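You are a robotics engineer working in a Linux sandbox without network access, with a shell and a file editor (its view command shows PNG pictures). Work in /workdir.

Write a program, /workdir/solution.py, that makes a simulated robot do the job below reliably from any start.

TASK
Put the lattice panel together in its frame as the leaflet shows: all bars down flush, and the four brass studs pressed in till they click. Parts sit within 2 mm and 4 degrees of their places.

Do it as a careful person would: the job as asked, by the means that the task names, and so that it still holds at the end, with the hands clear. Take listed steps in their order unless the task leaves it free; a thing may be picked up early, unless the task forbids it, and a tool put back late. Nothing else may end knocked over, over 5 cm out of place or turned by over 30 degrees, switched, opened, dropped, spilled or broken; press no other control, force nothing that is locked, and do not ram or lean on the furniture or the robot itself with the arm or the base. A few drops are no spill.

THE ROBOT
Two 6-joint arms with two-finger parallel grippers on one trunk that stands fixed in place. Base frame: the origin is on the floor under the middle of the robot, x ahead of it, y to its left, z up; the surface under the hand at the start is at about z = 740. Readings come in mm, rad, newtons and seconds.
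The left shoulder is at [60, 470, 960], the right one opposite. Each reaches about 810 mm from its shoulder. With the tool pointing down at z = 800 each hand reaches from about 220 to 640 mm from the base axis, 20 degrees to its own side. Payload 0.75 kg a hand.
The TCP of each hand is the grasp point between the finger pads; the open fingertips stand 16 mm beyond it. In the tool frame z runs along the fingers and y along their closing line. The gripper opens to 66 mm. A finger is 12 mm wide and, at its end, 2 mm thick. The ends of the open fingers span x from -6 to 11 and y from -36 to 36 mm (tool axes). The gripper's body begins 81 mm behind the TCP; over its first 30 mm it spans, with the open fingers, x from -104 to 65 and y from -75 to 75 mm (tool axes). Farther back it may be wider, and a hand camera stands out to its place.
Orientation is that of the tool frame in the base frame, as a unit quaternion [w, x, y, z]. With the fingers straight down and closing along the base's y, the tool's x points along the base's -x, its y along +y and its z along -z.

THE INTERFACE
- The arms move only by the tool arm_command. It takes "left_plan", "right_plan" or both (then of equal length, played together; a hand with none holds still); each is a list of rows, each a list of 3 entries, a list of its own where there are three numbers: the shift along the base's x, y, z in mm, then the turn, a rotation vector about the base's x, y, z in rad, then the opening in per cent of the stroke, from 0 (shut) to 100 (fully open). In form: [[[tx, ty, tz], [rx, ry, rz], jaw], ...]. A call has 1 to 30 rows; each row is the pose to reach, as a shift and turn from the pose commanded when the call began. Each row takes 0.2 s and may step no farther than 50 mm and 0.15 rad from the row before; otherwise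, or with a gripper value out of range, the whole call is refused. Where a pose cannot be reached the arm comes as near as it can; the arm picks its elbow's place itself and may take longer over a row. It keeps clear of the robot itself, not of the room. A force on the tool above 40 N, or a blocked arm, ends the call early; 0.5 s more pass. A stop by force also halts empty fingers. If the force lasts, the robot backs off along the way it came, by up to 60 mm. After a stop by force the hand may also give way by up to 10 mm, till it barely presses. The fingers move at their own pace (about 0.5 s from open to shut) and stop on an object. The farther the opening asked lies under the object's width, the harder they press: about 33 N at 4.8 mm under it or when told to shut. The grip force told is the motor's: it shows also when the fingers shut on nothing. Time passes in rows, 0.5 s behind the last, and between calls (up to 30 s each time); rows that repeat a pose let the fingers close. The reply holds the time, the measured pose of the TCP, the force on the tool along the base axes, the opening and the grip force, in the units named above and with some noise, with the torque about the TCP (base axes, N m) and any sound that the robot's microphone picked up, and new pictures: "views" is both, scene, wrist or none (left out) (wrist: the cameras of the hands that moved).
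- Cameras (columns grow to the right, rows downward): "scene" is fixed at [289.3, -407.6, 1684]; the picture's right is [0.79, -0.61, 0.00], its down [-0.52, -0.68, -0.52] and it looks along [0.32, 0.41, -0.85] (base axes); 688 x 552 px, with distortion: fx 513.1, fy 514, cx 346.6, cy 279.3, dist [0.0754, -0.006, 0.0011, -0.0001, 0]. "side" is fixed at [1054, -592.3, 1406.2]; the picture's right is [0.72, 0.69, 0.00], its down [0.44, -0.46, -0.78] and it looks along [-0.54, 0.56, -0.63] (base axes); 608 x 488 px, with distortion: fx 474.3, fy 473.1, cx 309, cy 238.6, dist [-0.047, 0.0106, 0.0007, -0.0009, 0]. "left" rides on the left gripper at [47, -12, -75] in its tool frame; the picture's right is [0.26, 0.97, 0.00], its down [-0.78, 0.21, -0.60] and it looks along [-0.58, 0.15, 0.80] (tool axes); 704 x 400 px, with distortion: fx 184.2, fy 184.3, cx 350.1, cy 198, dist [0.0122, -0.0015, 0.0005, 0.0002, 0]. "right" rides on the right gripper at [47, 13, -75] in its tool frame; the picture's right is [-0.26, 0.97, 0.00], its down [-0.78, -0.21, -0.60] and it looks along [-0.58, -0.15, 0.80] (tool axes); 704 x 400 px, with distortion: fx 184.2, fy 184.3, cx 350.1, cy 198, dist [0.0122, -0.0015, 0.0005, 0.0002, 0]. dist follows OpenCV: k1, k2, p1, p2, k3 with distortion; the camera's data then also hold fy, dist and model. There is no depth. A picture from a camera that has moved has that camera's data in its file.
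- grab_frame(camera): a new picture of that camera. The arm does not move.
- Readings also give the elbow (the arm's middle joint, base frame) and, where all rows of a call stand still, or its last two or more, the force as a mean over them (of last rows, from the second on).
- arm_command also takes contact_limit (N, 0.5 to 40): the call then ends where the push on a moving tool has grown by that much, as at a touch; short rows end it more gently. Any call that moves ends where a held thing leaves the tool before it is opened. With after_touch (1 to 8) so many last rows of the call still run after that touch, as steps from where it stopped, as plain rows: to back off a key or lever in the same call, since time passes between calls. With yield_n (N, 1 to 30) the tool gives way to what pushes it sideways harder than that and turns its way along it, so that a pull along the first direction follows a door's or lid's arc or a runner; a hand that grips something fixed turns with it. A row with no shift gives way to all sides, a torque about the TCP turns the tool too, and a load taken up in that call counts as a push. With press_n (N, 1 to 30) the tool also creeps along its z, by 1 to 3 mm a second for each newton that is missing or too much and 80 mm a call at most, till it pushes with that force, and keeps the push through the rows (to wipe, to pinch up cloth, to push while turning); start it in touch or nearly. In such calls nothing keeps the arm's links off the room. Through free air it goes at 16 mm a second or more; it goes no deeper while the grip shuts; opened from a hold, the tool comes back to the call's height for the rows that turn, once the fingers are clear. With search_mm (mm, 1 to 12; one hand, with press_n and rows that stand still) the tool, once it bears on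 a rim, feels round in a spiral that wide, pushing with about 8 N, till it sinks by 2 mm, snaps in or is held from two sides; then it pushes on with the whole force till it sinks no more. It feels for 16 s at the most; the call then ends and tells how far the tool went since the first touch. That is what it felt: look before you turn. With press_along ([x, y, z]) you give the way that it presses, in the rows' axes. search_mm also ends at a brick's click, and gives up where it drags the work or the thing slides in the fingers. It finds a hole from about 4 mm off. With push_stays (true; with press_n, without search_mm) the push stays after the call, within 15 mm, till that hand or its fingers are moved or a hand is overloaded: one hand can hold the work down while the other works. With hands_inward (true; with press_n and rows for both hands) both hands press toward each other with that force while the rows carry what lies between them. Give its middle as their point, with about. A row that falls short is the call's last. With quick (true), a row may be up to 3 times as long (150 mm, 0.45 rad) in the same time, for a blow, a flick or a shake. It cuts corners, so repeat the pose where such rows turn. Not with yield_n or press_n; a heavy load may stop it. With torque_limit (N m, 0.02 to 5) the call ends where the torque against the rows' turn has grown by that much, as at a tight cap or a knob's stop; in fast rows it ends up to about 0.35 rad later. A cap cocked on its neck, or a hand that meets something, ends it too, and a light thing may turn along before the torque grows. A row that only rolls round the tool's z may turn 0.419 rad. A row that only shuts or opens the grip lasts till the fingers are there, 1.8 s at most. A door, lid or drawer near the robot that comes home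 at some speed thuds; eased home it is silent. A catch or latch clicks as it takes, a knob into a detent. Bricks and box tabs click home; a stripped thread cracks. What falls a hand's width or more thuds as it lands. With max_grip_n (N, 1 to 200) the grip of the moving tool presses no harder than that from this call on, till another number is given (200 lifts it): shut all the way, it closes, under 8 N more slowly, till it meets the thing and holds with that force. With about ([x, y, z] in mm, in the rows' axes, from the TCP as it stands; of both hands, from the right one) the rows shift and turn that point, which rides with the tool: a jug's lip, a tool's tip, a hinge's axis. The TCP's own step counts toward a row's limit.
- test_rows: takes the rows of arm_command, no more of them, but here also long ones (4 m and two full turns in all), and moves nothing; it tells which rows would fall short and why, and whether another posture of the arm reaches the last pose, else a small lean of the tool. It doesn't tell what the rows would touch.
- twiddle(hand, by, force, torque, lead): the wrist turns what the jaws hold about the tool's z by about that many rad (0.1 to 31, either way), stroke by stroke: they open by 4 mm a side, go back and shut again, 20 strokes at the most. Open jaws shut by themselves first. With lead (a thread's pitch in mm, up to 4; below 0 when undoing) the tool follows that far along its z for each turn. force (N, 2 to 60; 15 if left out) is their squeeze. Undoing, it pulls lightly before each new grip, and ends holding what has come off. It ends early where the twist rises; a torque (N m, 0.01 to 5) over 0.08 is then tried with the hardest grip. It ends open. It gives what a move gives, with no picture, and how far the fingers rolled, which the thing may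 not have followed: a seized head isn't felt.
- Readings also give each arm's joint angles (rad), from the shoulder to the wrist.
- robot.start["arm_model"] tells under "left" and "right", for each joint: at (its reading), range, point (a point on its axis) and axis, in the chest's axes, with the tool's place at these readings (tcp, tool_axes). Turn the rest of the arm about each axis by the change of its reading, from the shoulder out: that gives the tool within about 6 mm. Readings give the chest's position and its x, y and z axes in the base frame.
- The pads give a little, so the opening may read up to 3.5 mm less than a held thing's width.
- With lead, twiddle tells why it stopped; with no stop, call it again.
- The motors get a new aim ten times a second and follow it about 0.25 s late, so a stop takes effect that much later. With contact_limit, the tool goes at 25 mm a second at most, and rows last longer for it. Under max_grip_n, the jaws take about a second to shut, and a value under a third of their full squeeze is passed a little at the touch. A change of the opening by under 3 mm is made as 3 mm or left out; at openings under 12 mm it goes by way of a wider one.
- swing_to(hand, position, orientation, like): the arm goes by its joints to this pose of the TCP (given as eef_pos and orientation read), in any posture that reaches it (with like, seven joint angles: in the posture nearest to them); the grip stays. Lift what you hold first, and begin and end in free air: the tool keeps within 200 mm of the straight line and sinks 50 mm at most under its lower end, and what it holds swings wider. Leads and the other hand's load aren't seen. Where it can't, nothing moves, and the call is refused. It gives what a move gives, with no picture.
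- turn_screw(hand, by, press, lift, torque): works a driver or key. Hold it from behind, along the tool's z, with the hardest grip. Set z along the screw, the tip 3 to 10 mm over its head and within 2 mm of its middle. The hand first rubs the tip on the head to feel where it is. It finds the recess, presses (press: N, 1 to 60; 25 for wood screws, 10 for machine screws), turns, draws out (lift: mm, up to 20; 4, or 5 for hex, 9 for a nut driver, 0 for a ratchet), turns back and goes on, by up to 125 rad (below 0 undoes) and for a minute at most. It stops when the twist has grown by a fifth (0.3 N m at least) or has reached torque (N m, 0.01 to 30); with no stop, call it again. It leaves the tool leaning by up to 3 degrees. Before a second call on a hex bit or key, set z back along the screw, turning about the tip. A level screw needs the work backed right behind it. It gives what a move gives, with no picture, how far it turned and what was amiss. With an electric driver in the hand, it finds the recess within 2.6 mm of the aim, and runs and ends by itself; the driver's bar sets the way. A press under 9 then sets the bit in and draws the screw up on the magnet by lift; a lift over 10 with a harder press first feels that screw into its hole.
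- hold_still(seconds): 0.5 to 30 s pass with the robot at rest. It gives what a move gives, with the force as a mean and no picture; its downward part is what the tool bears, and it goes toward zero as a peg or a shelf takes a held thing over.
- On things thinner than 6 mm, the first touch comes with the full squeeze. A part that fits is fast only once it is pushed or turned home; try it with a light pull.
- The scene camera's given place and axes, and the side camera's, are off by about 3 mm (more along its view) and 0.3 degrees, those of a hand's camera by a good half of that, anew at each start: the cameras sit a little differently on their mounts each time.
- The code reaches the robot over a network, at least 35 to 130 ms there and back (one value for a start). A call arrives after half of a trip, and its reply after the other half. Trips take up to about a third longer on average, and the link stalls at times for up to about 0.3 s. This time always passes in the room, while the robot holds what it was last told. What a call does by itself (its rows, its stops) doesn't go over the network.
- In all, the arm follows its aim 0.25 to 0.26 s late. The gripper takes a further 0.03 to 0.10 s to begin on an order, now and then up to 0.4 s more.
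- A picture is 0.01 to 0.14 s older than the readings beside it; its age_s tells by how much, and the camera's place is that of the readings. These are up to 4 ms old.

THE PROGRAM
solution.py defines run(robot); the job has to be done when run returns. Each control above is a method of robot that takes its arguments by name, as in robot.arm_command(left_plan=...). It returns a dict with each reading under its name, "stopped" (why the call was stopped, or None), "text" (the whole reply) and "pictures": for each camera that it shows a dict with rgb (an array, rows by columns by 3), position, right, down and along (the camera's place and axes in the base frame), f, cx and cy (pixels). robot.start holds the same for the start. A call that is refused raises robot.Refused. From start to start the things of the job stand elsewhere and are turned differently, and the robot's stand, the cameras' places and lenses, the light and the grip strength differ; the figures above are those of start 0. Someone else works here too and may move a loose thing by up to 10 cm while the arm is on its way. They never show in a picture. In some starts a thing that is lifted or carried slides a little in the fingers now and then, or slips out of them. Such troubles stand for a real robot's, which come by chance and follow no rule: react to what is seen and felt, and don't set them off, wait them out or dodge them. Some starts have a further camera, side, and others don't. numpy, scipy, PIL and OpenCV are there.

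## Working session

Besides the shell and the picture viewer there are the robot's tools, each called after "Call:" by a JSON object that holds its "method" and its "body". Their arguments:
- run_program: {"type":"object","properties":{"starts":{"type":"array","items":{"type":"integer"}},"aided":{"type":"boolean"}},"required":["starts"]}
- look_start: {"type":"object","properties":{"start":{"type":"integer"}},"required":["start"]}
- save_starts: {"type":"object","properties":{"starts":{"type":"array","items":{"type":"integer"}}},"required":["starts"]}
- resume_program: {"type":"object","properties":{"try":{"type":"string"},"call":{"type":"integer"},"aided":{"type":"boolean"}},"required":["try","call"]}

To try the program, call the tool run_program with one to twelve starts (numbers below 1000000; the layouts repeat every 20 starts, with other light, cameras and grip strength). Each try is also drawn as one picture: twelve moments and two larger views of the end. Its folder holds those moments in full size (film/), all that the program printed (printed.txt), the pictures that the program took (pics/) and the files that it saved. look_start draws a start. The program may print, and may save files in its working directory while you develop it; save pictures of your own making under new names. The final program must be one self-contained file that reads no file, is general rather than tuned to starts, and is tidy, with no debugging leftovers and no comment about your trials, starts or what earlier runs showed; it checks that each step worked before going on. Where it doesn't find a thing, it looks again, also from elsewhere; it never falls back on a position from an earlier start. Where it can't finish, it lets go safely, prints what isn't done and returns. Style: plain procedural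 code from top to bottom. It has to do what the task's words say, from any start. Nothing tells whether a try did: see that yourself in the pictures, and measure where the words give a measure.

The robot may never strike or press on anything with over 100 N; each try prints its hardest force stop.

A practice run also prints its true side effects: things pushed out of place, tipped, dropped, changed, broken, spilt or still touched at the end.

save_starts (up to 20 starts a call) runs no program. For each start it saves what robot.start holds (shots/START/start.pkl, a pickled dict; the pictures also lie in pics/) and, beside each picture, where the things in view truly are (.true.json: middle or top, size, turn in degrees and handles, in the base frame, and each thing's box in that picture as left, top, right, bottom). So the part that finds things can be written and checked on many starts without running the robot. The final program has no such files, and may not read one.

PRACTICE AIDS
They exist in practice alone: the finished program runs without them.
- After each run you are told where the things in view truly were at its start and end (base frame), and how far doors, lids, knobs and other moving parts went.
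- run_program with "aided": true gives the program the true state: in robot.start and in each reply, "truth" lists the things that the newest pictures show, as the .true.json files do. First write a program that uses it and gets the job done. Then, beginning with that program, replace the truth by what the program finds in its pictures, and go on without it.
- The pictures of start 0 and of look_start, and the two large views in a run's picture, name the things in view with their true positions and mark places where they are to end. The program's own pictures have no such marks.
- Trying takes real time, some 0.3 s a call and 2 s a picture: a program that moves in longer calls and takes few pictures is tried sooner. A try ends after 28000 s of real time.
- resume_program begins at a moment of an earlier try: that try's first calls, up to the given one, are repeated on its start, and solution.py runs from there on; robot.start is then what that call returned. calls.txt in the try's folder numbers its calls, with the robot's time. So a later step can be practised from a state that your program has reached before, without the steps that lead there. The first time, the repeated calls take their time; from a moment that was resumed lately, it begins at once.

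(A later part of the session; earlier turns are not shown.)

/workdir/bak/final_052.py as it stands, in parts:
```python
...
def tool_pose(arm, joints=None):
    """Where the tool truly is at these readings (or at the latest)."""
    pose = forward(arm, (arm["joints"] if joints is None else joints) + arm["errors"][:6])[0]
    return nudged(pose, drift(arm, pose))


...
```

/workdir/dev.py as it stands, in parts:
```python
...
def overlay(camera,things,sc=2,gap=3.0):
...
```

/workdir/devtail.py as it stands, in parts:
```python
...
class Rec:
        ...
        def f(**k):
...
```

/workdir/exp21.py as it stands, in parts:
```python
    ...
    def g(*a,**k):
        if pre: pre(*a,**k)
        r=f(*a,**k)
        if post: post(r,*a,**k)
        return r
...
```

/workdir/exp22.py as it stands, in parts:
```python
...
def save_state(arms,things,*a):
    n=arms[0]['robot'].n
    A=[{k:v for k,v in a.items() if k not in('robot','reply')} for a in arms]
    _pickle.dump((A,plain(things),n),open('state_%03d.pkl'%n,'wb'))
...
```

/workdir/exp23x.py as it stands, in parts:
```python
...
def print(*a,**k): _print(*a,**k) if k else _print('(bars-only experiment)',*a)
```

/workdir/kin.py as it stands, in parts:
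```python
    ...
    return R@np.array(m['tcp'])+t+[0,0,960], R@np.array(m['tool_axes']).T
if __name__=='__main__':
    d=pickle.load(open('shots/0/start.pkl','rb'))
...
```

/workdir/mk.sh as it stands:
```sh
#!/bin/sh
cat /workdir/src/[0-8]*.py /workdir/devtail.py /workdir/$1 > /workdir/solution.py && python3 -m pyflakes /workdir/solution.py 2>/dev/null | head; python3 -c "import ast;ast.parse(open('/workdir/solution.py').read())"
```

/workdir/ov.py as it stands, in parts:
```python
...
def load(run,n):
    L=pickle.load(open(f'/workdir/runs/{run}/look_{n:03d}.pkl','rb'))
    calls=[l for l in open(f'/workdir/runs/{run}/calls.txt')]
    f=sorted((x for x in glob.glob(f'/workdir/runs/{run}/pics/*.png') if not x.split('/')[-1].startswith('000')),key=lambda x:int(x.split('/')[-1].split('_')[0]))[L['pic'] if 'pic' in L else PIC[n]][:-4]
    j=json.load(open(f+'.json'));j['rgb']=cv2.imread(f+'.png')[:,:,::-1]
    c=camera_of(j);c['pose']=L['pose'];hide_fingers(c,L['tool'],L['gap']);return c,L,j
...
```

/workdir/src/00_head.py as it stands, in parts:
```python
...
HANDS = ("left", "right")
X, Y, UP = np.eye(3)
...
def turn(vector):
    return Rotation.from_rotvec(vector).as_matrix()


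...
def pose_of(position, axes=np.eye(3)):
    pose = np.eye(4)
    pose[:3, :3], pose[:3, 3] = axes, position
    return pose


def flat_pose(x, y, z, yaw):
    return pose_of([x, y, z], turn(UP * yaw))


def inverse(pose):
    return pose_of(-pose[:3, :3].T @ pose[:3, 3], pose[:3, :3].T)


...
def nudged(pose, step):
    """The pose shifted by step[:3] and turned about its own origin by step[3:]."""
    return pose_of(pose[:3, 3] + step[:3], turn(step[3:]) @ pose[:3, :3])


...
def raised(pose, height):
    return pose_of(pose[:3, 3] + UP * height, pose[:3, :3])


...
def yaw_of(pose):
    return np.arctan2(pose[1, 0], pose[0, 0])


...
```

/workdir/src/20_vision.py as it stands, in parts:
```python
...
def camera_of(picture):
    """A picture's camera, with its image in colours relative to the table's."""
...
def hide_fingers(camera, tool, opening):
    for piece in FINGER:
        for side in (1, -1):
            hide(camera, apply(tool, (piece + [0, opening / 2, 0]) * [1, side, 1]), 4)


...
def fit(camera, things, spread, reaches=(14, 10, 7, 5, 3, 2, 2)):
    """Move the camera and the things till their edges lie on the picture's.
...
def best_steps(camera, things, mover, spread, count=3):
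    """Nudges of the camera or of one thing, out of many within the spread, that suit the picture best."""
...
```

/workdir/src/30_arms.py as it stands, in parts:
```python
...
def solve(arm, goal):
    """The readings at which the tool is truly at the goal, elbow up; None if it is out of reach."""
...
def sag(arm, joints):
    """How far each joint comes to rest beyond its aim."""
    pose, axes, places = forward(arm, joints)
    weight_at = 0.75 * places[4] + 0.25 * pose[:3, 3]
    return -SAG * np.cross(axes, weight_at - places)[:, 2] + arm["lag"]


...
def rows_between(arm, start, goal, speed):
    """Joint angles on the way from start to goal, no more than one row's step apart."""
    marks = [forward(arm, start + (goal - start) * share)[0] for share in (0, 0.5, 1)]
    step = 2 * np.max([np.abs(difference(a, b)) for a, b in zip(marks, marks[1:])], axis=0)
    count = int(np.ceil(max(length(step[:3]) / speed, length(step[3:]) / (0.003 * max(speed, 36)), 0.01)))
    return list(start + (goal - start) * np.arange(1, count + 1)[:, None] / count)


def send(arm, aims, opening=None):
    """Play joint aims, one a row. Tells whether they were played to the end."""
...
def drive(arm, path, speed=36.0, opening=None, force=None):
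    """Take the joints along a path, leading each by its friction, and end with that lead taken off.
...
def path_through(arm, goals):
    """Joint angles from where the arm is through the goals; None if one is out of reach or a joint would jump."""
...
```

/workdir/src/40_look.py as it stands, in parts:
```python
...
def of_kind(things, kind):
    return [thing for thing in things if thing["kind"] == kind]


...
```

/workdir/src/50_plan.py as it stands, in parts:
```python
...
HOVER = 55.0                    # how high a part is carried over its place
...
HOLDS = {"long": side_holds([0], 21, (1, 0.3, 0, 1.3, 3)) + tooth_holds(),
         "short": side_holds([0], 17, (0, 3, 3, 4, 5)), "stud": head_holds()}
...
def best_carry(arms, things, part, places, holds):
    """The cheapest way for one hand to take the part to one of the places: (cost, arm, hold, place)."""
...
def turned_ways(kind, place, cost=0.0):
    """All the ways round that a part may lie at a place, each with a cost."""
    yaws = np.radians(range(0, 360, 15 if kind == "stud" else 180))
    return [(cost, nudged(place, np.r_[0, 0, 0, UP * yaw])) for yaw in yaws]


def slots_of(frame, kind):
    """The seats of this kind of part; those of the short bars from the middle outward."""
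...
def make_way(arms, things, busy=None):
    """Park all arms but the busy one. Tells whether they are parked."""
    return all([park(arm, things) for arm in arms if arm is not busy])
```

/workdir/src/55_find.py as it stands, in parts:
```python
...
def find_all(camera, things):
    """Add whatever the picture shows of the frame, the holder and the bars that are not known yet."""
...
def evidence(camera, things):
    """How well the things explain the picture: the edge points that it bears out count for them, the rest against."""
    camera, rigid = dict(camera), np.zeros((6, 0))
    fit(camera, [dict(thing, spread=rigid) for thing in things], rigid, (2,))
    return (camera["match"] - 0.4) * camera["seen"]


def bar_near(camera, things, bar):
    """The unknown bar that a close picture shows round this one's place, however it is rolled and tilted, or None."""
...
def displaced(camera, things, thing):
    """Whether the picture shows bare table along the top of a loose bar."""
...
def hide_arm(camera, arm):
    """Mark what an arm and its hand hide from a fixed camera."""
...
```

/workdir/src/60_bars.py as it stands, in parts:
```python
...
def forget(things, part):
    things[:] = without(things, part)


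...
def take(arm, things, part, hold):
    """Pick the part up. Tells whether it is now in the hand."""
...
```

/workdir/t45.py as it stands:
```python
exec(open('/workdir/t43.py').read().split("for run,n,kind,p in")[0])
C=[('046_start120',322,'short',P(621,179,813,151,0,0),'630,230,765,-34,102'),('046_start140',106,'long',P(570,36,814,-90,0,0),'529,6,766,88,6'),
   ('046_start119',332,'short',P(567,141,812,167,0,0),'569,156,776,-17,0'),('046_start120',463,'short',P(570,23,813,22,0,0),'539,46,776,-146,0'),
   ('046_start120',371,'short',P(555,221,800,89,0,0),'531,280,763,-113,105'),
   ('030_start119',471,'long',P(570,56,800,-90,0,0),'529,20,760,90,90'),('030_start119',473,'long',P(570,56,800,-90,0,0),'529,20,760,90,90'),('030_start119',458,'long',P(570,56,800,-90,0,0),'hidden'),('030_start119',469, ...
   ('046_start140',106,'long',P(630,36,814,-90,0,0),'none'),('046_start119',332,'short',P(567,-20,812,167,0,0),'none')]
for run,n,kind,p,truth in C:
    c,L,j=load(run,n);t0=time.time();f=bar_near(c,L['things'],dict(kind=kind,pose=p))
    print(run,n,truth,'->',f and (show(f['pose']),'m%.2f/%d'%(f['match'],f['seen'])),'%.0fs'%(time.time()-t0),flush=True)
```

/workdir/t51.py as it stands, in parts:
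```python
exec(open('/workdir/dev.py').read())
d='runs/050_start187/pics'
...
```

View /workdir/v2.png

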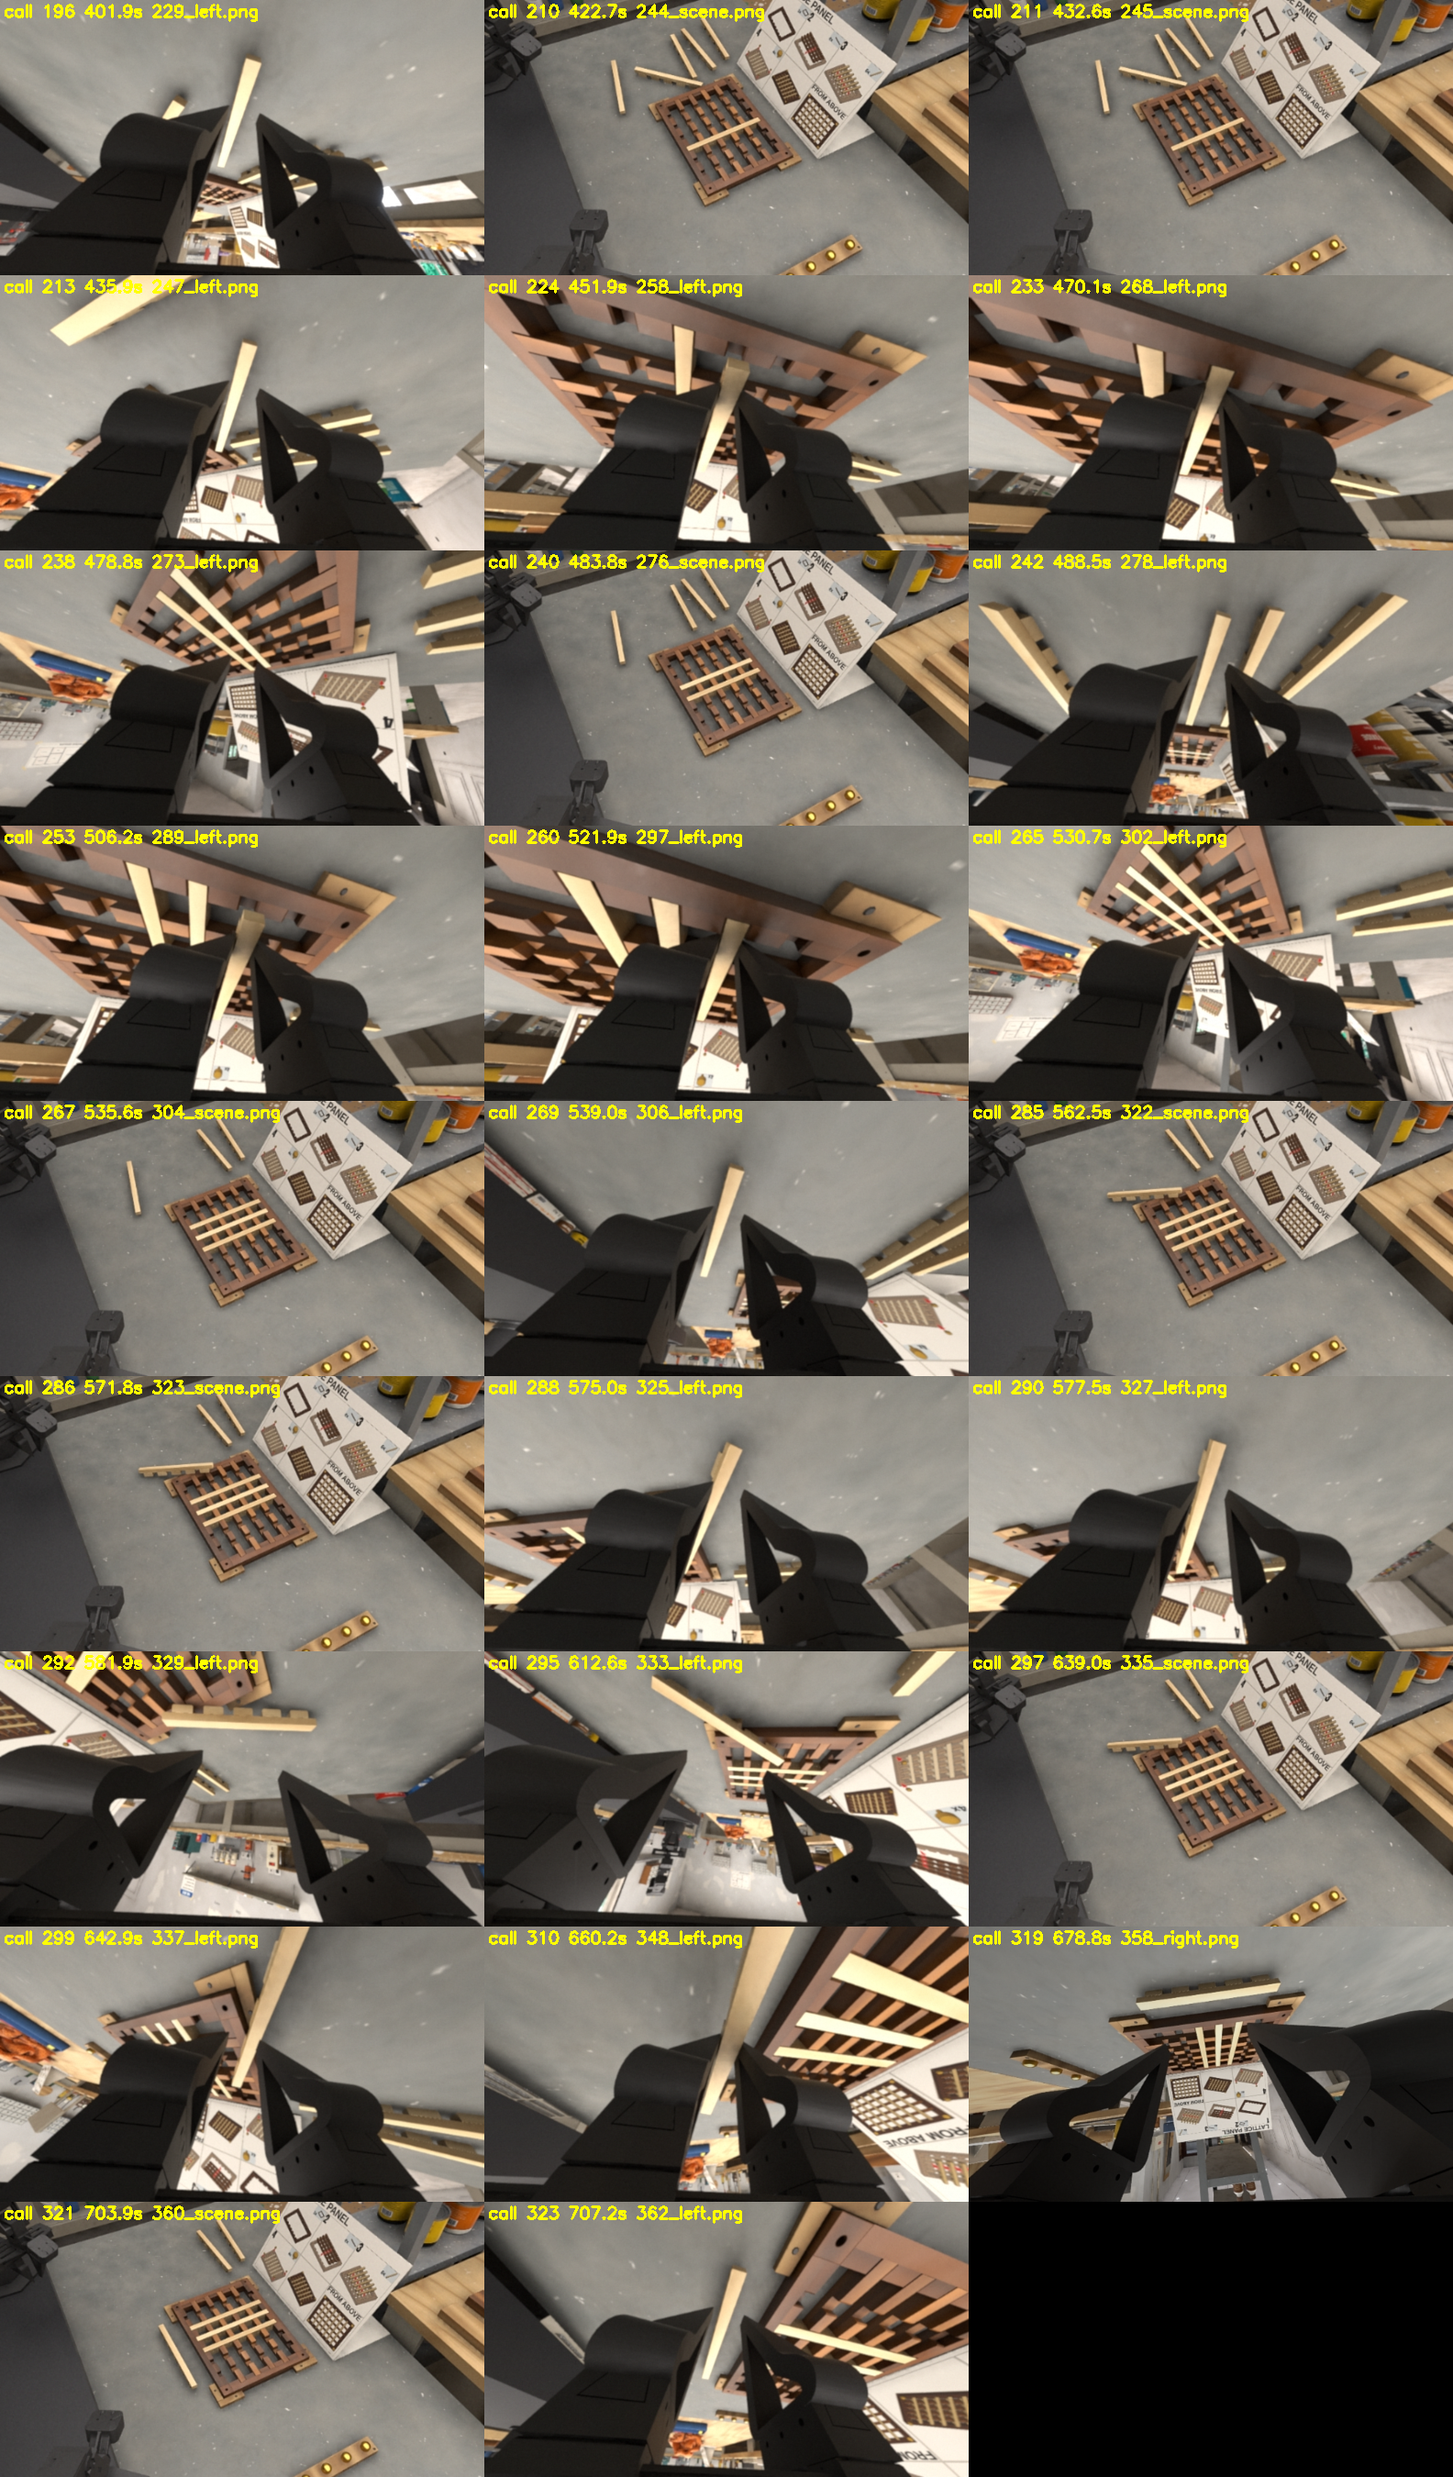

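```bash
cd /workdir && cat > t55.py <<'E'
import pickle,numpy as np,sys
exec(open('bak/final_052.py').read())
np.set_printoptions(linewidth=200,suppress=True,precision=1)
d='runs/053_start190/'
G=pickle.load(open(d+'gaps.pkl','rb'));print([g for g in G if 272<=g[0]<=283])
A,things,n=pickle.load(open(d+'state_265.pkl','rb'));arm=A[0]
for r in pickle.load(open(d+'drv.pkl','rb')):
    if 275<=r['n']<=282:
        print(r['n'],r['ok'],'before',tool_pose(arm,r['before'])[:3,3],'after',tool_pose(arm,r['after'])[:3,3])
        for p in r['path']: T=tool_pose(arm,p);print('    ',T[:3,3],'yaw %.0f'%np.degrees(np.arctan2(-T[0,1],T[1,1])))
E
python3 t55.py
```

```text
[(272, 'left', 25.1, 544.0), (273, 'left', 25.1, 545.2), (274, 'left', 25.1, 546.4), (275, 'left', 13.2, 547.6), (276, 'left', 13.2, 549.0), (277, 'left', 13.2, 550.4), (278, 'left', 23.9, 553.8), (279, 'left', 22.1, 554.6), (280, 'left', 22.7, 555.6), (281, 'left', 20.2, 557.2), (282, 'left', 20.2, 558.0), (283, 'left', 20.2, 559.4)]
276 True before [398.3 418.1 765.4] after [400.7 418.6 791.2]
     [398.3 418.1 788.4] yaw -102
277 True before [400.7 418.6 791.2] after [400.8 418.5 823.8]
     [400.7 418.6 823.1] yaw -102
279 False before [400.8 418.5 823.8] after [451.9 267.2 798.6]
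     [412.8 384.7 823.4] yaw -91
     [424.7 352.1 823.1] yaw -80
     [436.4 320.9 822.8] yaw -68
     [447.5 290.8 822.4] yaw -57
     [457.9 261.7 822. ] yaw -46
     [467.3 233.5 821.7] yaw -34
     [475.6 206.  821.3] yaw -23
     [482.7 179.  820.9] yaw -11
     [488.6 152.1 820.5] yaw -0
282 False before [451.6 267.3 798.6] after [451.6 267.9 821.4]
     [451.6 267.3 821.6] yaw -37
```

```bash
cd /workdir && cat lib1.py | head -40; cat dev.py | head -40; cat t47.py; ls runs/052_start188/pics | sed -n 60,80p; cat runs/052_start188/pics/188_right.json; cat exp26x.py | head -60; nproc
```

```text
import pickle,time
S={};LOG=[]
np.set_printoptions(linewidth=200,suppress=True,precision=1)
def model_of(m):
    idx=[i for i,a in enumerate(m['axis']) if any(a)]
    ax=np.array(m['axis'],float)[idx]
    return dict(idx=idx,at=np.array(m['at'])[idx],axes=ax/np.linalg.norm(ax,axis=1)[:,None],points=np.array(m['point'])[idx]+[0,0,960],
       tool=pose_of(np.array(m['tcp'])+[0,0,960],Rotation.from_matrix(np.array(m['tool_axes']).T).as_matrix()),range=np.array(m['range'])[idx])
def forward(m,q):
    T=np.eye(4);A=[];P=[]
    for ax,p,d,r in zip(m['axes'],m['points'],q-m['at'],turn(m['axes']*(q-m['at'])[:,None])):
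        A.append(T[:3,:3]@ax);P.append(apply(T,p));T=T@pose_of(p-r@p,r)
    T=T@m['tool'];A=np.array(A)
    return T,np.vstack([np.cross(A,T[:3,3]-P).T,A.T])
def ik(m,T,q):
    q=np.array(q,float)
    for i in range(80):
        A,J=forward(m,q);d=np.linalg.solve(J,difference(T,A));d*=min(1,.15/np.abs(d).max());q+=d
        if np.abs(d).max()<1e-7:return q
    raise ValueError('ik')
def tool(p,yaw,lean,roll=0):
    d=np.radians
    return pose_of(p,turn([0,0,d(yaw)])@turn([d(roll),0,0])@turn([0,-d(lean),0])@np.diag([-1.,1,-1]))
def rpose(r,h):
    q=r[h+'_orientation'];return pose_of(r[h+'_eef_pos'],Rotation.from_quat(list(q[1:])+[q[0]]).as_matrix())
def rq(r,h): return np.array(r[h+'_joint angles'])[S[h]['m']['idx']]
def init(robot):
    S['robot']=robot
    for h in HANDS:
        m=model_of(robot.start['arm_model'][h]);S[h]=dict(m=m,q=m['at'].copy(),jaw=100)
def note(r,tag,h):
    S['r']=r;LOG.append(dict(tag=tag,r=r,h=h,q=S[h]['q'].copy(),jaw=S[h]['jaw']))
    d=difference(rpose(r,h),forward(S[h]['m'],S[h]['q'])[0])
    tr(f"{tag:8s} t={r['t']:.1f} {h[0]}",np.array(r[h+'_eef_pos']),'err',d[:3],'dq',((S[h]['q']-rq(r,h))*1000).round().astype(int),'F',r[h+'_contact_force'],'op',r[h+'_opening'],r[h+'_grip_force'],r['stopped'] or '', [l for l in r['text'].split('\n') if not l.startswith(('left','right','chest','t:'))] or '')
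def jmove(h,q=None,jaw=None,hold=0,views='none',tag='',step=30,lin=False,**kw):
    c=S[h];q=c['q'] if q is None else q;jaw=c['jaw'] if jaw is None else jaw
    T0=forward(c['m'],c['q'])[0];d=difference(forward(c['m'],q)[0],T0)
    n=int(max(1,np.ceil(length(d[:3])/step),np.ceil(np.abs(q-c['q']).sum()/.13)));n=min(n,30-hold)
    rows=[]
    for k in range(1,n+hold+1):
import glob,pickle,json,sys,time
for _f in sorted(glob.glob('/workdir/src/[0-8]*.py')): exec(compile(open(_f).read(),_f,'exec'))
np.set_printoptions(linewidth=200,suppress=True,precision=2)
def truth_things(L):
    out=[]
    for t in L:
        k={'long teak bar':'long','short ash bar':'short','brass stud':'stud','lattice frame':'frame'}.get(t['name'])
        if k:
            c=list(t['centre']); 
            if k=='stud': pass
            out.append(dict(kind=k,pose=flat_pose(*c,np.radians(t['yaw']))))
    return out
def overlay(camera,things,sc=2,gap=3.0):
    im=np.clip(camera['image']*140,0,255)[:,:,::-1].astype(np.uint8).copy()
    im[camera['hidden']]//=2; im[camera['hidden'],0]+=40
    im=cv2.resize(im,None,fx=sc,fy=sc,interpolation=cv2.INTER_CUBIC)
    e=edge_points(camera,things,gap)
    if len(e['owner']):
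        px=edge_pixels(camera,things,e)[0]; s,x=edge_profiles(camera,e,px,2)
        ok=((s>.3)&(np.abs(x)<1)).any(1)
        for p,o in zip(px,ok):
            cv2.circle(im,tuple((((p+.5)*sc-.5)*8).round().astype(int).tolist()),6,(0,255,0) if o else (255,0,255),-1,cv2.LINE_AA,3)
    return im
def all_truth(s):
    th={}
    for f in glob.glob(f'/workdir/shots/{s}/pics/*.true.json'):
        for t in json.load(open(f))['things']: th[(t['name'],tuple(t['centre']))]=t
    th[('lattice frame',(572.,40.,752.))]=dict(name='lattice frame',centre=[572,40,752],yaw=-90)
    return truth_things([th[k] for k in sorted(th)])
def plots(panels,path,cols=2,W=800,H=300):
    C=[(200,0,0),(0,0,220),(0,150,0),(0,0,0),(200,0,200),(0,160,200)];ims=[]
    for title,series in panels:
        im=np.full((H,W,3),255,np.uint8)
        series=[(np.arange(len(s)),np.asarray(s)) if not isinstance(s,tuple) else (np.asarray(s[0]),np.asarray(s[1])) for s in series]
        X=np.concatenate([s[0] for s in series]);Y=np.concatenate([s[1] for s in series])
        fx=lambda x:50+(x-X.min())/(np.ptp(X)+1e-9)*(W-60); fy=lambda y:H-20-(y-Y.min())/(np.ptp(Y)+1e-9)*(H-40)
        for y in np.linspace(Y.min(),Y.max(),5): cv2.line(im,(50,int(fy(y))),(W,int(fy(y))),(220,)*3);cv2.putText(im,'%.1f'%y,(0,int(fy(y))),0,.4,(0,0,0))
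        for x in np.linspace(X.min(),X.max(),5): cv2.putText(im,'%.1f'%x,(int(fx(x))-25,H-4),0,.4,(0,0,0))
        for (x,y),c in zip(series,C*5):
            P=np.c_[fx(x),fy(y)].round().astype(np.int32);cv2.polylines(im,[P],False,c,1,cv2.LINE_AA)
exec(open('/workdir/t45.py').read().split("for run,n,kind,p,truth in C")[0])
C+=[(r,n,'short',b['pose'],t) for r,n,c,th,b,t in cases() if n in(340,348,359,364,367,377,291)]
part=int(ARGS[0])
for run,n,kind,p,truth in C[part::2]:
    c,L,j=load(run,n);t0=time.time();th=[t for t in L['things'] if not (t['kind']==kind and t['state']=='loose' and length(t['pose'][:3,3]-p[:3,3])<3)]
    f=bar_near(c,th,dict(kind=kind,pose=p))
    print(run,n,truth,'->',f and (show(f['pose']),'m%.2f/%d'%(f['match'],f['seen'])),'%.0fs'%(time.time()-t0),flush=True)
151_scene.png
153_right.json
153_right.png
163_right.json
163_right.png
171_scene.json
171_scene.png
173_left.json
173_left.png
186_scene.json
186_scene.png
188_right.json
188_right.png
191_scene.json
191_scene.png
193_left.json
193_left.png
201_left.json
201_left.png
208_left.json
208_left.png
{"position": [411.3, 8.4, 900.5], "right": [-0.0143, 0.9846, 0.1745], "down": [0.1291, -0.1712, 0.9767], "along": [0.9915, 0.0365, -0.1247], "f": 184.2, "cx": 350.1, "cy": 198.0, "fy": 184.3, "dist": [0.0122, -0.0015, 0.0005, 0.0002, 0], "model": "radial", "age_s": 0.079}import os
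START=int(os.getcwd().split('start')[-1]);DICE=np.random.default_rng(START);ARMED=[];DROPS=[]
P_DROP={'long':.5,'short':.4,'stud':0};MOST=5;ONLY_BARS=True
def tell(robot):
    L=robot.grab_frame(camera='scene').get('truth',[])
    _pickle.dump((L,robot.pics-1),open('truth_%03d.pkl'%robot.n,'wb'))
    for t in L:
        if 'bar' in t['name'] and (t.get('tilt') or abs(t['centre'][2]-752)>1) or 'stud' in t['name'] and t.get('tilt'): tr('  TRUTH',t['name'],t['centre'],'yaw',t['yaw'],'tilt',t['tilt'],t['foot_top_z'])
_carry=carry
def carry(arm,things,part,place):
    key=(part['kind'],sum(t['state']=='home' for t in things))
    if key not in DROPS and len(DROPS)<MOST and DICE.random()<P_DROP[part['kind']]: ARMED.append(min(1,DICE.uniform(.15,1.1)));DROPS.append(key)
    r=_carry(arm,things,part,place);ARMED.clear();return r
_drive2=drive
def drive(arm,path,speed=36.0,**k):
    if ARMED and speed==36:
        share=ARMED.pop();way=sum((rows_between(arm,a,b,36) for a,b in zip([arm['joints']]+path,path)),[]);i=max(1,int(share*len(way)))
        _drive2(arm,way[:i]);p=tool_pose(arm)@FOCUS['part']['grip']
        send(arm,[j-sag(arm,j) for j in (way[i:i+2] or way[-1:])],arm['gap']+9);grip(arm,0);tr('DROPPED share %.2f at'%share,p[:3,3],'yaw %.0f'%np.degrees(yaw_of(p)));G['tell']=4;return False
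    return _drive2(arm,path,speed,**k)
_survey=survey
def survey(arms,things):
    if G.get('tell'): make_way(arms,things);tell(arms[0]['robot']);G['tell']-=1
    _survey(arms,things)
if ONLY_BARS:
    _steps=steps_of
    def steps_of(things): return _steps(things)[:10]
_look_round=look_round
def look_round(arms,things):
    G['rounds']=G.get('rounds',0)+1
    if G['rounds']>3: raise SystemError('too many rounds')
    _look_round(arms,things)
2
```

```bash
cd /workdir && cat > t56.py <<'E'
exec(open('/workdir/dev.py').read())
from PIL import Image
def pic(path):
    j=json.load(open(path+'.json'));j['rgb']=np.array(Image.open(path+'.png').convert('RGB'));return j
def show(P): return '(%.0f,%.0f,%.0f yaw %.0f pitch %.0f roll %.0f)'%(*P[:3,3],np.degrees(yaw_of(P)),np.degrees(np.arcsin(P[2,0])),np.degrees(np.arctan2(P[2,1],P[2,2])))
def world(nlong=3,nshort=0):
    F=flat_pose(571,39,752,-np.pi/2);th=[dict(kind='frame',state='fixed',pose=F)]
    th+=[dict(kind='long',state='home',pose=p) for p in slots_of(F,'long')[:nlong]]
    th+=[dict(kind='short',state='home',pose=p) for p in slots_of(F,'short')[:nshort]]
    return th
def locate(p,th,gap,hand):
    c=camera_of(p);A,_,_=pickle.load(open('runs/053_start188/state_%s.pkl'%sorted(glob.glob('runs/053_start188/state_*'))[5][-7:-4],'rb'))
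    arm=A[HANDS.index(hand)];hide_fingers(c,c['pose']@inverse(arm['mount']),gap)
    sp=np.diag([8,8,8,.04,.04,.04]);best=None
    for t in th: t['spread']=np.zeros((6,0))
    for s in best_steps(c,th,c,sp,6):
        t=dict(c,pose=nudged(c['pose'],s));fit(t,th,sp,(10,7,5,3,2,2))
        if best is None or t['match']>best['match']: best=t
    return best
if __name__=='__main__':
    th=world();c=locate(pic('runs/052_start188/pics/188_right'),th,66,'right');print(c['match'],c['seen'],c['pose'][:3,3])
    for x,y in ((470,0),(500,0),(520,10),(540,20)):
        bar=dict(kind='long',pose=flat_pose(x,y,807,np.pi/2));f=bar_near(c,th,bar)
        print(x,y,f and (show(f['pose']),f['match'],f['seen'],evidence(c,th+[f])-evidence(c,th)))
    cv2.imwrite('v.png',overlay(c,th+([f] if f else [])))
E
python3 t56.py
```

```text
0.6030789825970548 1494 [411.6   -0.71 898.46]
470 0 ('(502,-16,776 yaw -95 pitch -0 roll 1)', np.float64(0.9232365145228216), 482, np.float64(381.4000000000002))
500 0 ('(502,-16,776 yaw -95 pitch -0 roll 1)', np.float64(0.9232365145228216), 482, np.float64(381.4000000000002))
520 10 ('(502,-16,776 yaw -95 pitch -0 roll 1)', np.float64(0.9253112033195021), 482, np.float64(382.4000000000001))
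540 20 ('(502,-16,776 yaw -95 pitch -0 roll 1)', np.float64(0.921161825726141), 482, np.float64(381.4000000000002))
```

```bash
cd /workdir && for f in 173_left 188_right 193_left 201_left; do cut -c1-140 runs/052_start188/pics/$f.json; echo; done; cat > t57.py <<'E'
exec(open('/workdir/t56.py').read().split("if __name__")[0])
A,things,n=pickle.load(open(sorted(glob.glob('runs/053_start188/state_*'))[0],'rb'))
for f in sorted(glob.glob('runs/053_start188/state_*')):
    A,things,n=pickle.load(open(f,'rb'))
    if sum(t['state']=='home' for t in things)==3: break
print(f,[(t['kind'],t['state'],show(t['pose'])) for t in things if t['kind'] in('long','frame')])
th=[t for t in things if not(t['kind']=='long' and t['state']=='loose')]
for name in ('186_scene','191_scene'):
    c=camera_of(pic('runs/052_start188/pics/'+name))
    for a in A: hide_arm(c,a)
    t2=list(th);find_all(c,t2);print(name,[(show(t['pose']),t['match'],t['seen']) for t in t2[len(th):]])
    b=dict(kind='long',state='loose',pose=pose_of([502,-16+6,776],turn(UP*np.radians(-95))));print('displaced',displaced(c,th+[b],b))
    for t in th:
        if t['kind']=='long': print(displaced(c,th,dict(t,state='loose')))
E
python3 t57.py
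```

```text
{"position": [309.9, 14.1, 862.2], "right": [-0.2458, 0.9564, -0.158], "down": [0.3173, 0.2334, 0.9192], "along": [0.9159, 0.1758, -0.3608],

{"position": [411.3, 8.4, 900.5], "right": [-0.0143, 0.9846, 0.1745], "down": [0.1291, -0.1712, 0.9767], "along": [0.9915, 0.0365, -0.1247],

{"position": [503.0, 113.1, 852.6], "right": [-0.2223, 0.9572, -0.1855], "down": [0.2294, 0.2362, 0.9442], "along": [0.9476, 0.1674, -0.2721

{"position": [546.5, 116.1, 834.3], "right": [-0.2275, 0.9558, -0.1865], "down": [0.2308, 0.2391, 0.9431], "along": [0.946, 0.1715, -0.275],

runs/053_start188/state_112.pkl [('frame', 'fixed', '(573,39,752 yaw -90 pitch 0 roll 0)'), ('long', 'home', '(510,39,752 yaw -90 pitch 0 roll 0)'), ('long', 'home', '(552,39,752 yaw -90 pitch 0 roll 0)'), ('long', 'home', '(594,39,752 yaw -90 pitch 0 roll 0)'), ('long', 'loose', '(591,-278,752 yaw 2 pitch 0 roll 0)')]
186_scene []
displaced False
False
False
False
191_scene []
displaced False
False
False
False
```

```bash
cd /workdir && cat > t58.py <<'E'
exec(open('/workdir/t56.py').read().split("if __name__")[0])
th=world();c=locate(pic('runs/052_start188/pics/188_right'),th,66,'right')
for x,y,yaw in ((583,-3,90),(583,0,-90),(580,10,-95)):
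    bar=dict(kind='long',pose=flat_pose(x,y,807,np.radians(yaw)));f=bar_near(c,th,bar)
    print(x,y,f and (show(f['pose']),f['match'],f['seen'],evidence(c,th+[f])-evidence(c,th)))
E
python3 t58.py; grep -h -A3 "STOPPED.*left the tool" runs/05[13]*/trace.txt | grep -v "^--" | cut -c1-140 | head -60
```

```text
583 -3 None
583 0 ('(592,39,752 yaw -90 pitch 0 roll 0)', np.float64(0.8089171974522293), 157, np.float64(64.00000000000017))
580 10 ('(502,-16,776 yaw 85 pitch 0 roll -1)', np.float64(0.9077868852459017), 488, np.float64(378.0000000000001))
   STOPPED call 241 stopped in row 4 (left hand): the held thing left the tool; the commanded pose is now the measured one
  MOVE FAILED
  took False 0.0
SET ASIDE
   STOPPED call 314 stopped in row 4 (left hand): the held thing left the tool; the commanded pose is now the measured one
  MOVE FAILED
  took False 0.0
SET ASIDE
   STOPPED call 241 stopped in row 4 (left hand): the held thing left the tool; the commanded pose is now the measured one
  MOVE FAILED
  took False 0.0
SET ASIDE
   STOPPED call 289 stopped in row 4 (left hand): the held thing left the tool; the commanded pose is now the measured one
  MOVE FAILED
  took False 0.0
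SET ASIDE
   STOPPED call 422 stopped in row 7 (left hand): the held thing left the tool; the commanded pose is now the measured one
  TRAVEL FAILED
  LOWER FAILED call 423 0.0
SET ASIDE
   STOPPED call 88 stopped in row 4 (right hand): the held thing left the tool; the commanded pose is now the measured one
  MOVE FAILED
  took False 0.0
SET ASIDE
   STOPPED call 64 stopped in row 6 (right hand): the held thing left the tool; the commanded pose is now the measured one
  TRAVEL FAILED
  LOWER FAILED call 65 0.0
SET ASIDE
   STOPPED call 265 stopped in row 4 (left hand): the held thing left the tool; the commanded pose is now the measured one
  MOVE FAILED
  took False 0.0
SET ASIDE
   STOPPED call 295 stopped in row 4 (left hand): the held thing left the tool; the commanded pose is now the measured one
  MOVE FAILED
  took False 0.0
SET ASIDE
   STOPPED call 204 stopped in row 7 (left hand): the held thing left the tool; the commanded pose is now the measured one
  TRAVEL FAILED
  LOWER FAILED call 205 0.0
SET ASIDE
   STOPPED call 281 stopped in row 3 (left hand): the held thing left the tool; the commanded pose is now the measured one
  MOVE FAILED
  FORGET sh(517,219,144 Z775 PITCH 7 ROLL -1 m0.84)
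SURVEY call 283 - 285 missing [0, 0, 0] gone  new sh(485,256,158)
   STOPPED call 354 stopped in row 4 (right hand): the held thing left the tool; the commanded pose is now the measured one
  MOVE FAILED
  took False 0.0
SET ASIDE
   STOPPED call 27 stopped in row 4 (right hand): the held thing left the tool; the commanded pose is now the measured one
  MOVE FAILED
  took False 0.0
SET ASIDE
   STOPPED call 140 stopped in row 6 (right hand): the held thing left the tool; the commanded pose is now the measured one
  TRAVEL FAILED
  LOWER FAILED call 141 0.0
SET ASIDE
   STOPPED call 156 stopped in row 27 (right hand): the held thing left the tool; the commanded pose is now the measured one
  TRAVEL FAILED
  LOWER FAILED call 157 0.0
SET ASIDE
```

```bash
cd /workdir && grep -n "survey 46[0-9]\|TAKE call 465" runs/053_start190/trace.txt; ls runs/053_start190/state_4[56]*; cat > exp30x.py <<'E'
RESUME=('053_start190',463)
def tell(robot):
    L=robot.grab_frame(camera='scene').get('truth',[])+robot.grab_frame(camera='side').get('truth',[]) if 'side' in robot.start['pictures'] else robot.grab_frame(camera='scene').get('truth',[])
    for t in {tuple(t['centre']):t for t in L if 'stud' in t['name']}.values(): print('  TRUTH',t['centre'],'yaw',t['yaw'],'tilt',t.get('tilt'),t['foot_top_z'])
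def run(robot):
    robot=Rec(robot);DICE=np.random.default_rng(SEED)
    arms,things,robot.n=_pickle.load(open('/workdir/runs/%s/state_%03d.pkl'%RESUME,'rb'));G['arms']=arms
    for a in arms: a['robot']=robot
    make_way(arms,things);arm=arms[1]
    for part in of_kind(things,'stud'):
        place=flat_pose(DICE.uniform(500,600),DICE.uniform(0,100),764,0)
        _,_,hold,place=best_carry([arm],things,part,turned_ways('stud',raised(place,10)),HOLDS['stud'])
        if hold is None or not take(arm,things,part,hold): print('no');continue
        path=path_through(arm,[raised(place,HOVER-10)@inverse(part['grip'])])
        if not path: print('no path');path=[solve(arm,raised(place,HOVER-10)@inverse(part['grip']))]
        way=sum((rows_between(arm,a,b,36) for a,b in zip([arm['joints']]+path,path)),[]);i=len(way)-int(DICE.integers(0,4))
        drive(arm,way[:i]);p=tool_pose(arm)@part['grip']
        send(arm,[j-sag(arm,j) for j in (way[i:i+2] or way[-1:])],arm['gap']+9);print('DROPPED at',p[:3,3],len(way)-i);forget(things,part)
    make_way(arms,things);tell(robot);save_state(arms,things);print('calls',robot.n)
E
cat > mkx.sh <<'E'
#!/bin/sh
# mkx.sh EXPERIMENT [python lines]
cd /workdir; (cat exp22.py $1; echo "$2") > exp_now.py; ./mk.sh exp_now.py
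E
chmod +x mkx.sh; ./mkx.sh exp30x.py "SEED=1"
```

```text
1151:  survey 463 - 465 missing [0, 0, 0] gone  new 
1152:TAKE call 465 t 959 stud [ 665.2 -373.5  758. ] right k=0 L=15 w=21 head 0 lean 15 roll 0 strain 3.0
runs/053_start190/state_451.pkl
runs/053_start190/state_453.pkl
runs/053_start190/state_455.pkl
runs/053_start190/state_457.pkl
runs/053_start190/state_459.pkl
runs/053_start190/state_461.pkl
runs/053_start190/state_463.pkl
```

Call:
{"method": "resume_program", "body": {"try": "053_start190", "call": 463, "aided": true}}

```text
start 190: the program ran to its end; ended at 1051 s after 49 calls; force stops 1, the hardest at 40 N; side effects: none; picture: runs/054_start190/film.png
truly, at the start (base frame, mm): long teak bar middle [578.0, -183.0, 752.0], turned 3.0 degrees; long teak bar middle [596.0, -234.0, 752.0], turned -2.0 degrees; long teak bar middle [592.0, -278.0, 752.0], turned -2.0 degrees; long teak bar middle [482.0, -328.0, 752.0], turned -3.0 degrees; short ash bar middle [380.0, 331.0, 752.0], turned -102.0 degrees; short ash bar middle [482.0, 418.0, 752.0], turned -74.0 degrees; short ash bar middle [567.0, 373.0, 752.0], turned -91.0 degrees; short ash bar middle [608.0, 361.0, 752.0], turned -96.0 degrees; short ash bar middle [667.0, 373.0, 752.0], turned -88.0 degrees; short ash bar middle [740.0, 397.0, 752.0], turned -96.0 degrees; brass stud middle [509.0, -380.0, 758.0], turned -90.0 degrees; brass stud middle [561.0, -380.0, 758.0], turned -90.0 degrees; brass stud middle [613.0, -380.0, 758.0], turned -90.0 degrees; brass stud middle [665.0, -380.0, 758.0], turned -90.0 degrees; lattice frame middle [572.0, 40.0, 752.0], turned -90.0 degrees
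truly, at the end (base frame, mm): long teak bar middle [508.0, 40.0, 752.0], turned 90.0 degrees; long teak bar middle [550.0, 40.0, 752.0], turned 90.0 degrees; long teak bar middle [592.0, 40.0, 752.0], turned 90.0 degrees; long teak bar middle [634.0, 40.0, 752.0], turned 90.0 degrees; short ash bar middle [571.0, 145.0, 752.0], turned 0.0 degrees; short ash bar middle [571.0, 61.0, 752.0], turned 0.0 degrees; short ash bar middle [571.0, 18.0, 752.0], turned 0.0 degrees; short ash bar middle [571.0, 102.0, 752.0], turned 0.0 degrees; short ash bar middle [571.0, -23.0, 752.0], turned 180.0 degrees; short ash bar middle [571.0, -65.0, 752.0], turned 0.0 degrees; brass stud middle [549.0, 90.0, 778.0], turned 44.0 degrees; brass stud middle [609.0, -33.0, 774.0], turned 169.0 degrees; brass stud middle [548.0, 30.0, 778.0], turned -25.0 degrees; brass stud middle [527.0, -48.0, 754.0], turned 90.0 degrees
DROPPED at [549.8  95.7 821.7] 0
DROPPED at [592.6  33.4 819. ] 0
DROPPED at [552.7  71.4 819.8] 1
DROPPED at [566.8 -23.3 819. ] 1
  TRUTH [549.0, 90.0, 778.0] yaw 44.0 tilt 0 [764.0, 792.0]
  TRUTH [609.0, -33.0, 774.0] yaw 169.0 tilt 87 [760.0, 788.0]
  TRUTH [548.0, 30.0, 778.0] yaw -25.0 tilt 172 [762.0, 794.0]
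  TRUTH [527.0, -48.0, 754.0] yaw 90.0 tilt 172 [738.0, 770.0]
calls 512
```

```bash
cd /workdir && grep STOPPED runs/054_start190/trace.txt; sed -i 's/        path=path_through(arm,\[raised(place,HOVER-10)@inverse(part\[.grip.\])\])/        travel(arm,things,raised(tool_pose(arm),12))\n&/; s/DICE.integers(0,4)/DICE.integers(1,4)/' exp30x.py; ./mkx.sh exp30x.py "SEED=2"
```

```text
(no output)
```

Call:
{"method": "resume_program", "body": {"try": "053_start190", "call": 463, "aided": true}}

```text
start 190: the program ran to its end; ended at 1050 s after 55 calls; force stops 0; side effects: none; picture: runs/055_start190/film.png
truly, at the start (base frame, mm): long teak bar middle [578.0, -183.0, 752.0], turned 3.0 degrees; long teak bar middle [596.0, -234.0, 752.0], turned -2.0 degrees; long teak bar middle [592.0, -278.0, 752.0], turned -2.0 degrees; long teak bar middle [482.0, -328.0, 752.0], turned -3.0 degrees; short ash bar middle [380.0, 331.0, 752.0], turned -102.0 degrees; short ash bar middle [482.0, 418.0, 752.0], turned -74.0 degrees; short ash bar middle [567.0, 373.0, 752.0], turned -91.0 degrees; short ash bar middle [608.0, 361.0, 752.0], turned -96.0 degrees; short ash bar middle [667.0, 373.0, 752.0], turned -88.0 degrees; short ash bar middle [740.0, 397.0, 752.0], turned -96.0 degrees; brass stud middle [509.0, -380.0, 758.0], turned -90.0 degrees; brass stud middle [561.0, -380.0, 758.0], turned -90.0 degrees; brass stud middle [613.0, -380.0, 758.0], turned -90.0 degrees; brass stud middle [665.0, -380.0, 758.0], turned -90.0 degrees; lattice frame middle [572.0, 40.0, 752.0], turned -90.0 degrees
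truly, at the end (base frame, mm): long teak bar middle [508.0, 40.0, 752.0], turned 90.0 degrees; long teak bar middle [550.0, 40.0, 752.0], turned 90.0 degrees; long teak bar middle [592.0, 40.0, 752.0], turned 90.0 degrees; long teak bar middle [634.0, 40.0, 752.0], turned 90.0 degrees; short ash bar middle [571.0, 145.0, 752.0], turned 0.0 degrees; short ash bar middle [571.0, 60.0, 752.0], turned 0.0 degrees; short ash bar middle [571.0, 18.0, 752.0], turned 0.0 degrees; short ash bar middle [571.0, 102.0, 752.0], turned 0.0 degrees; short ash bar middle [571.0, -24.0, 752.0], turned -180.0 degrees; short ash bar middle [571.0, -65.0, 752.0], turned 0.0 degrees; brass stud middle [529.0, -4.0, 753.0], turned -157.0 degrees; brass stud middle [535.0, -11.0, 764.0], turned -44.0 degrees; brass stud middle [613.0, -42.0, 754.0], turned -103.0 degrees; brass stud middle [529.0, 40.0, 752.0], turned -118.0 degrees
DROPPED at [540.7  -7.3 819.9] 2
DROPPED at [531.3  -8.3 820.4] 3
DROPPED at [599.3 -49.9 818.1] 3
DROPPED at [540.1  39.7 821.1] 1
  TRUTH [529.0, -4.0, 753.0] yaw -157.0 tilt 124 [735.0, 772.0]
  TRUTH [535.0, -11.0, 764.0] yaw -44.0 tilt 0 [750.0, 778.0]
  TRUTH [613.0, -42.0, 754.0] yaw -103.0 tilt 122 [734.0, 773.0]
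  TRUTH [529.0, 40.0, 752.0] yaw -118.0 tilt 106 [735.0, 770.0]
calls 518
```

```bash
cd /workdir && ./mkx.sh exp30x.py "SEED=3"
```

```text
(no output)
```

Call:
{"method": "resume_program", "body": {"try": "053_start190", "call": 463, "aided": true}}

```text
start 190: the program ran to its end; ended at 1050 s after 54 calls; force stops 0; side effects: none; picture: runs/056_start190/film.png
truly, at the start (base frame, mm): long teak bar middle [578.0, -183.0, 752.0], turned 3.0 degrees; long teak bar middle [596.0, -234.0, 752.0], turned -2.0 degrees; long teak bar middle [592.0, -278.0, 752.0], turned -2.0 degrees; long teak bar middle [482.0, -328.0, 752.0], turned -3.0 degrees; short ash bar middle [380.0, 331.0, 752.0], turned -102.0 degrees; short ash bar middle [482.0, 418.0, 752.0], turned -74.0 degrees; short ash bar middle [567.0, 373.0, 752.0], turned -91.0 degrees; short ash bar middle [608.0, 361.0, 752.0], turned -96.0 degrees; short ash bar middle [667.0, 373.0, 752.0], turned -88.0 degrees; short ash bar middle [740.0, 397.0, 752.0], turned -96.0 degrees; brass stud middle [509.0, -380.0, 758.0], turned -90.0 degrees; brass stud middle [561.0, -380.0, 758.0], turned -90.0 degrees; brass stud middle [613.0, -380.0, 758.0], turned -90.0 degrees; brass stud middle [665.0, -380.0, 758.0], turned -90.0 degrees; lattice frame middle [572.0, 40.0, 752.0], turned -90.0 degrees
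truly, at the end (base frame, mm): long teak bar middle [508.0, 40.0, 752.0], turned 90.0 degrees; long teak bar middle [550.0, 40.0, 752.0], turned 90.0 degrees; long teak bar middle [592.0, 40.0, 752.0], turned 90.0 degrees; long teak bar middle [634.0, 40.0, 752.0], turned 90.0 degrees; short ash bar middle [571.0, 145.0, 752.0], turned 0.0 degrees; short ash bar middle [571.0, 60.0, 752.0], turned 0.0 degrees; short ash bar middle [571.0, 18.0, 752.0], turned 0.0 degrees; short ash bar middle [571.0, 102.0, 752.0], turned 0.0 degrees; short ash bar middle [571.0, -23.0, 752.0], turned -180.0 degrees; short ash bar middle [571.0, -65.0, 752.0], turned 0.0 degrees; brass stud middle [514.0, -7.0, 778.0], turned -5.0 degrees; brass stud middle [579.0, -65.0, 778.0], turned -17.0 degrees; brass stud middle [554.0, 23.0, 778.0], turned -4.0 degrees; brass stud middle [580.0, -12.0, 764.0], turned -19.0 degrees
DROPPED at [513.4  -0.4 817.6] 1
DROPPED at [577.9 -58.9 821.9] 3
DROPPED at [553.  27. 821.] 1
DROPPED at [579.4  -6.3 821.2] 1
  TRUTH [514.0, -7.0, 778.0] yaw -5.0 tilt 0 [764.0, 792.0]
  TRUTH [579.0, -65.0, 778.0] yaw -17.0 tilt 0 [764.0, 792.0]
  TRUTH [554.0, 23.0, 778.0] yaw -4.0 tilt 0 [764.0, 792.0]
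  TRUTH [580.0, -12.0, 764.0] yaw -19.0 tilt 0 [750.0, 778.0]
calls 517
```

```bash
cd /workdir && ./mkx.sh exp30x.py "SEED=4"
```

```text
(no output)
```

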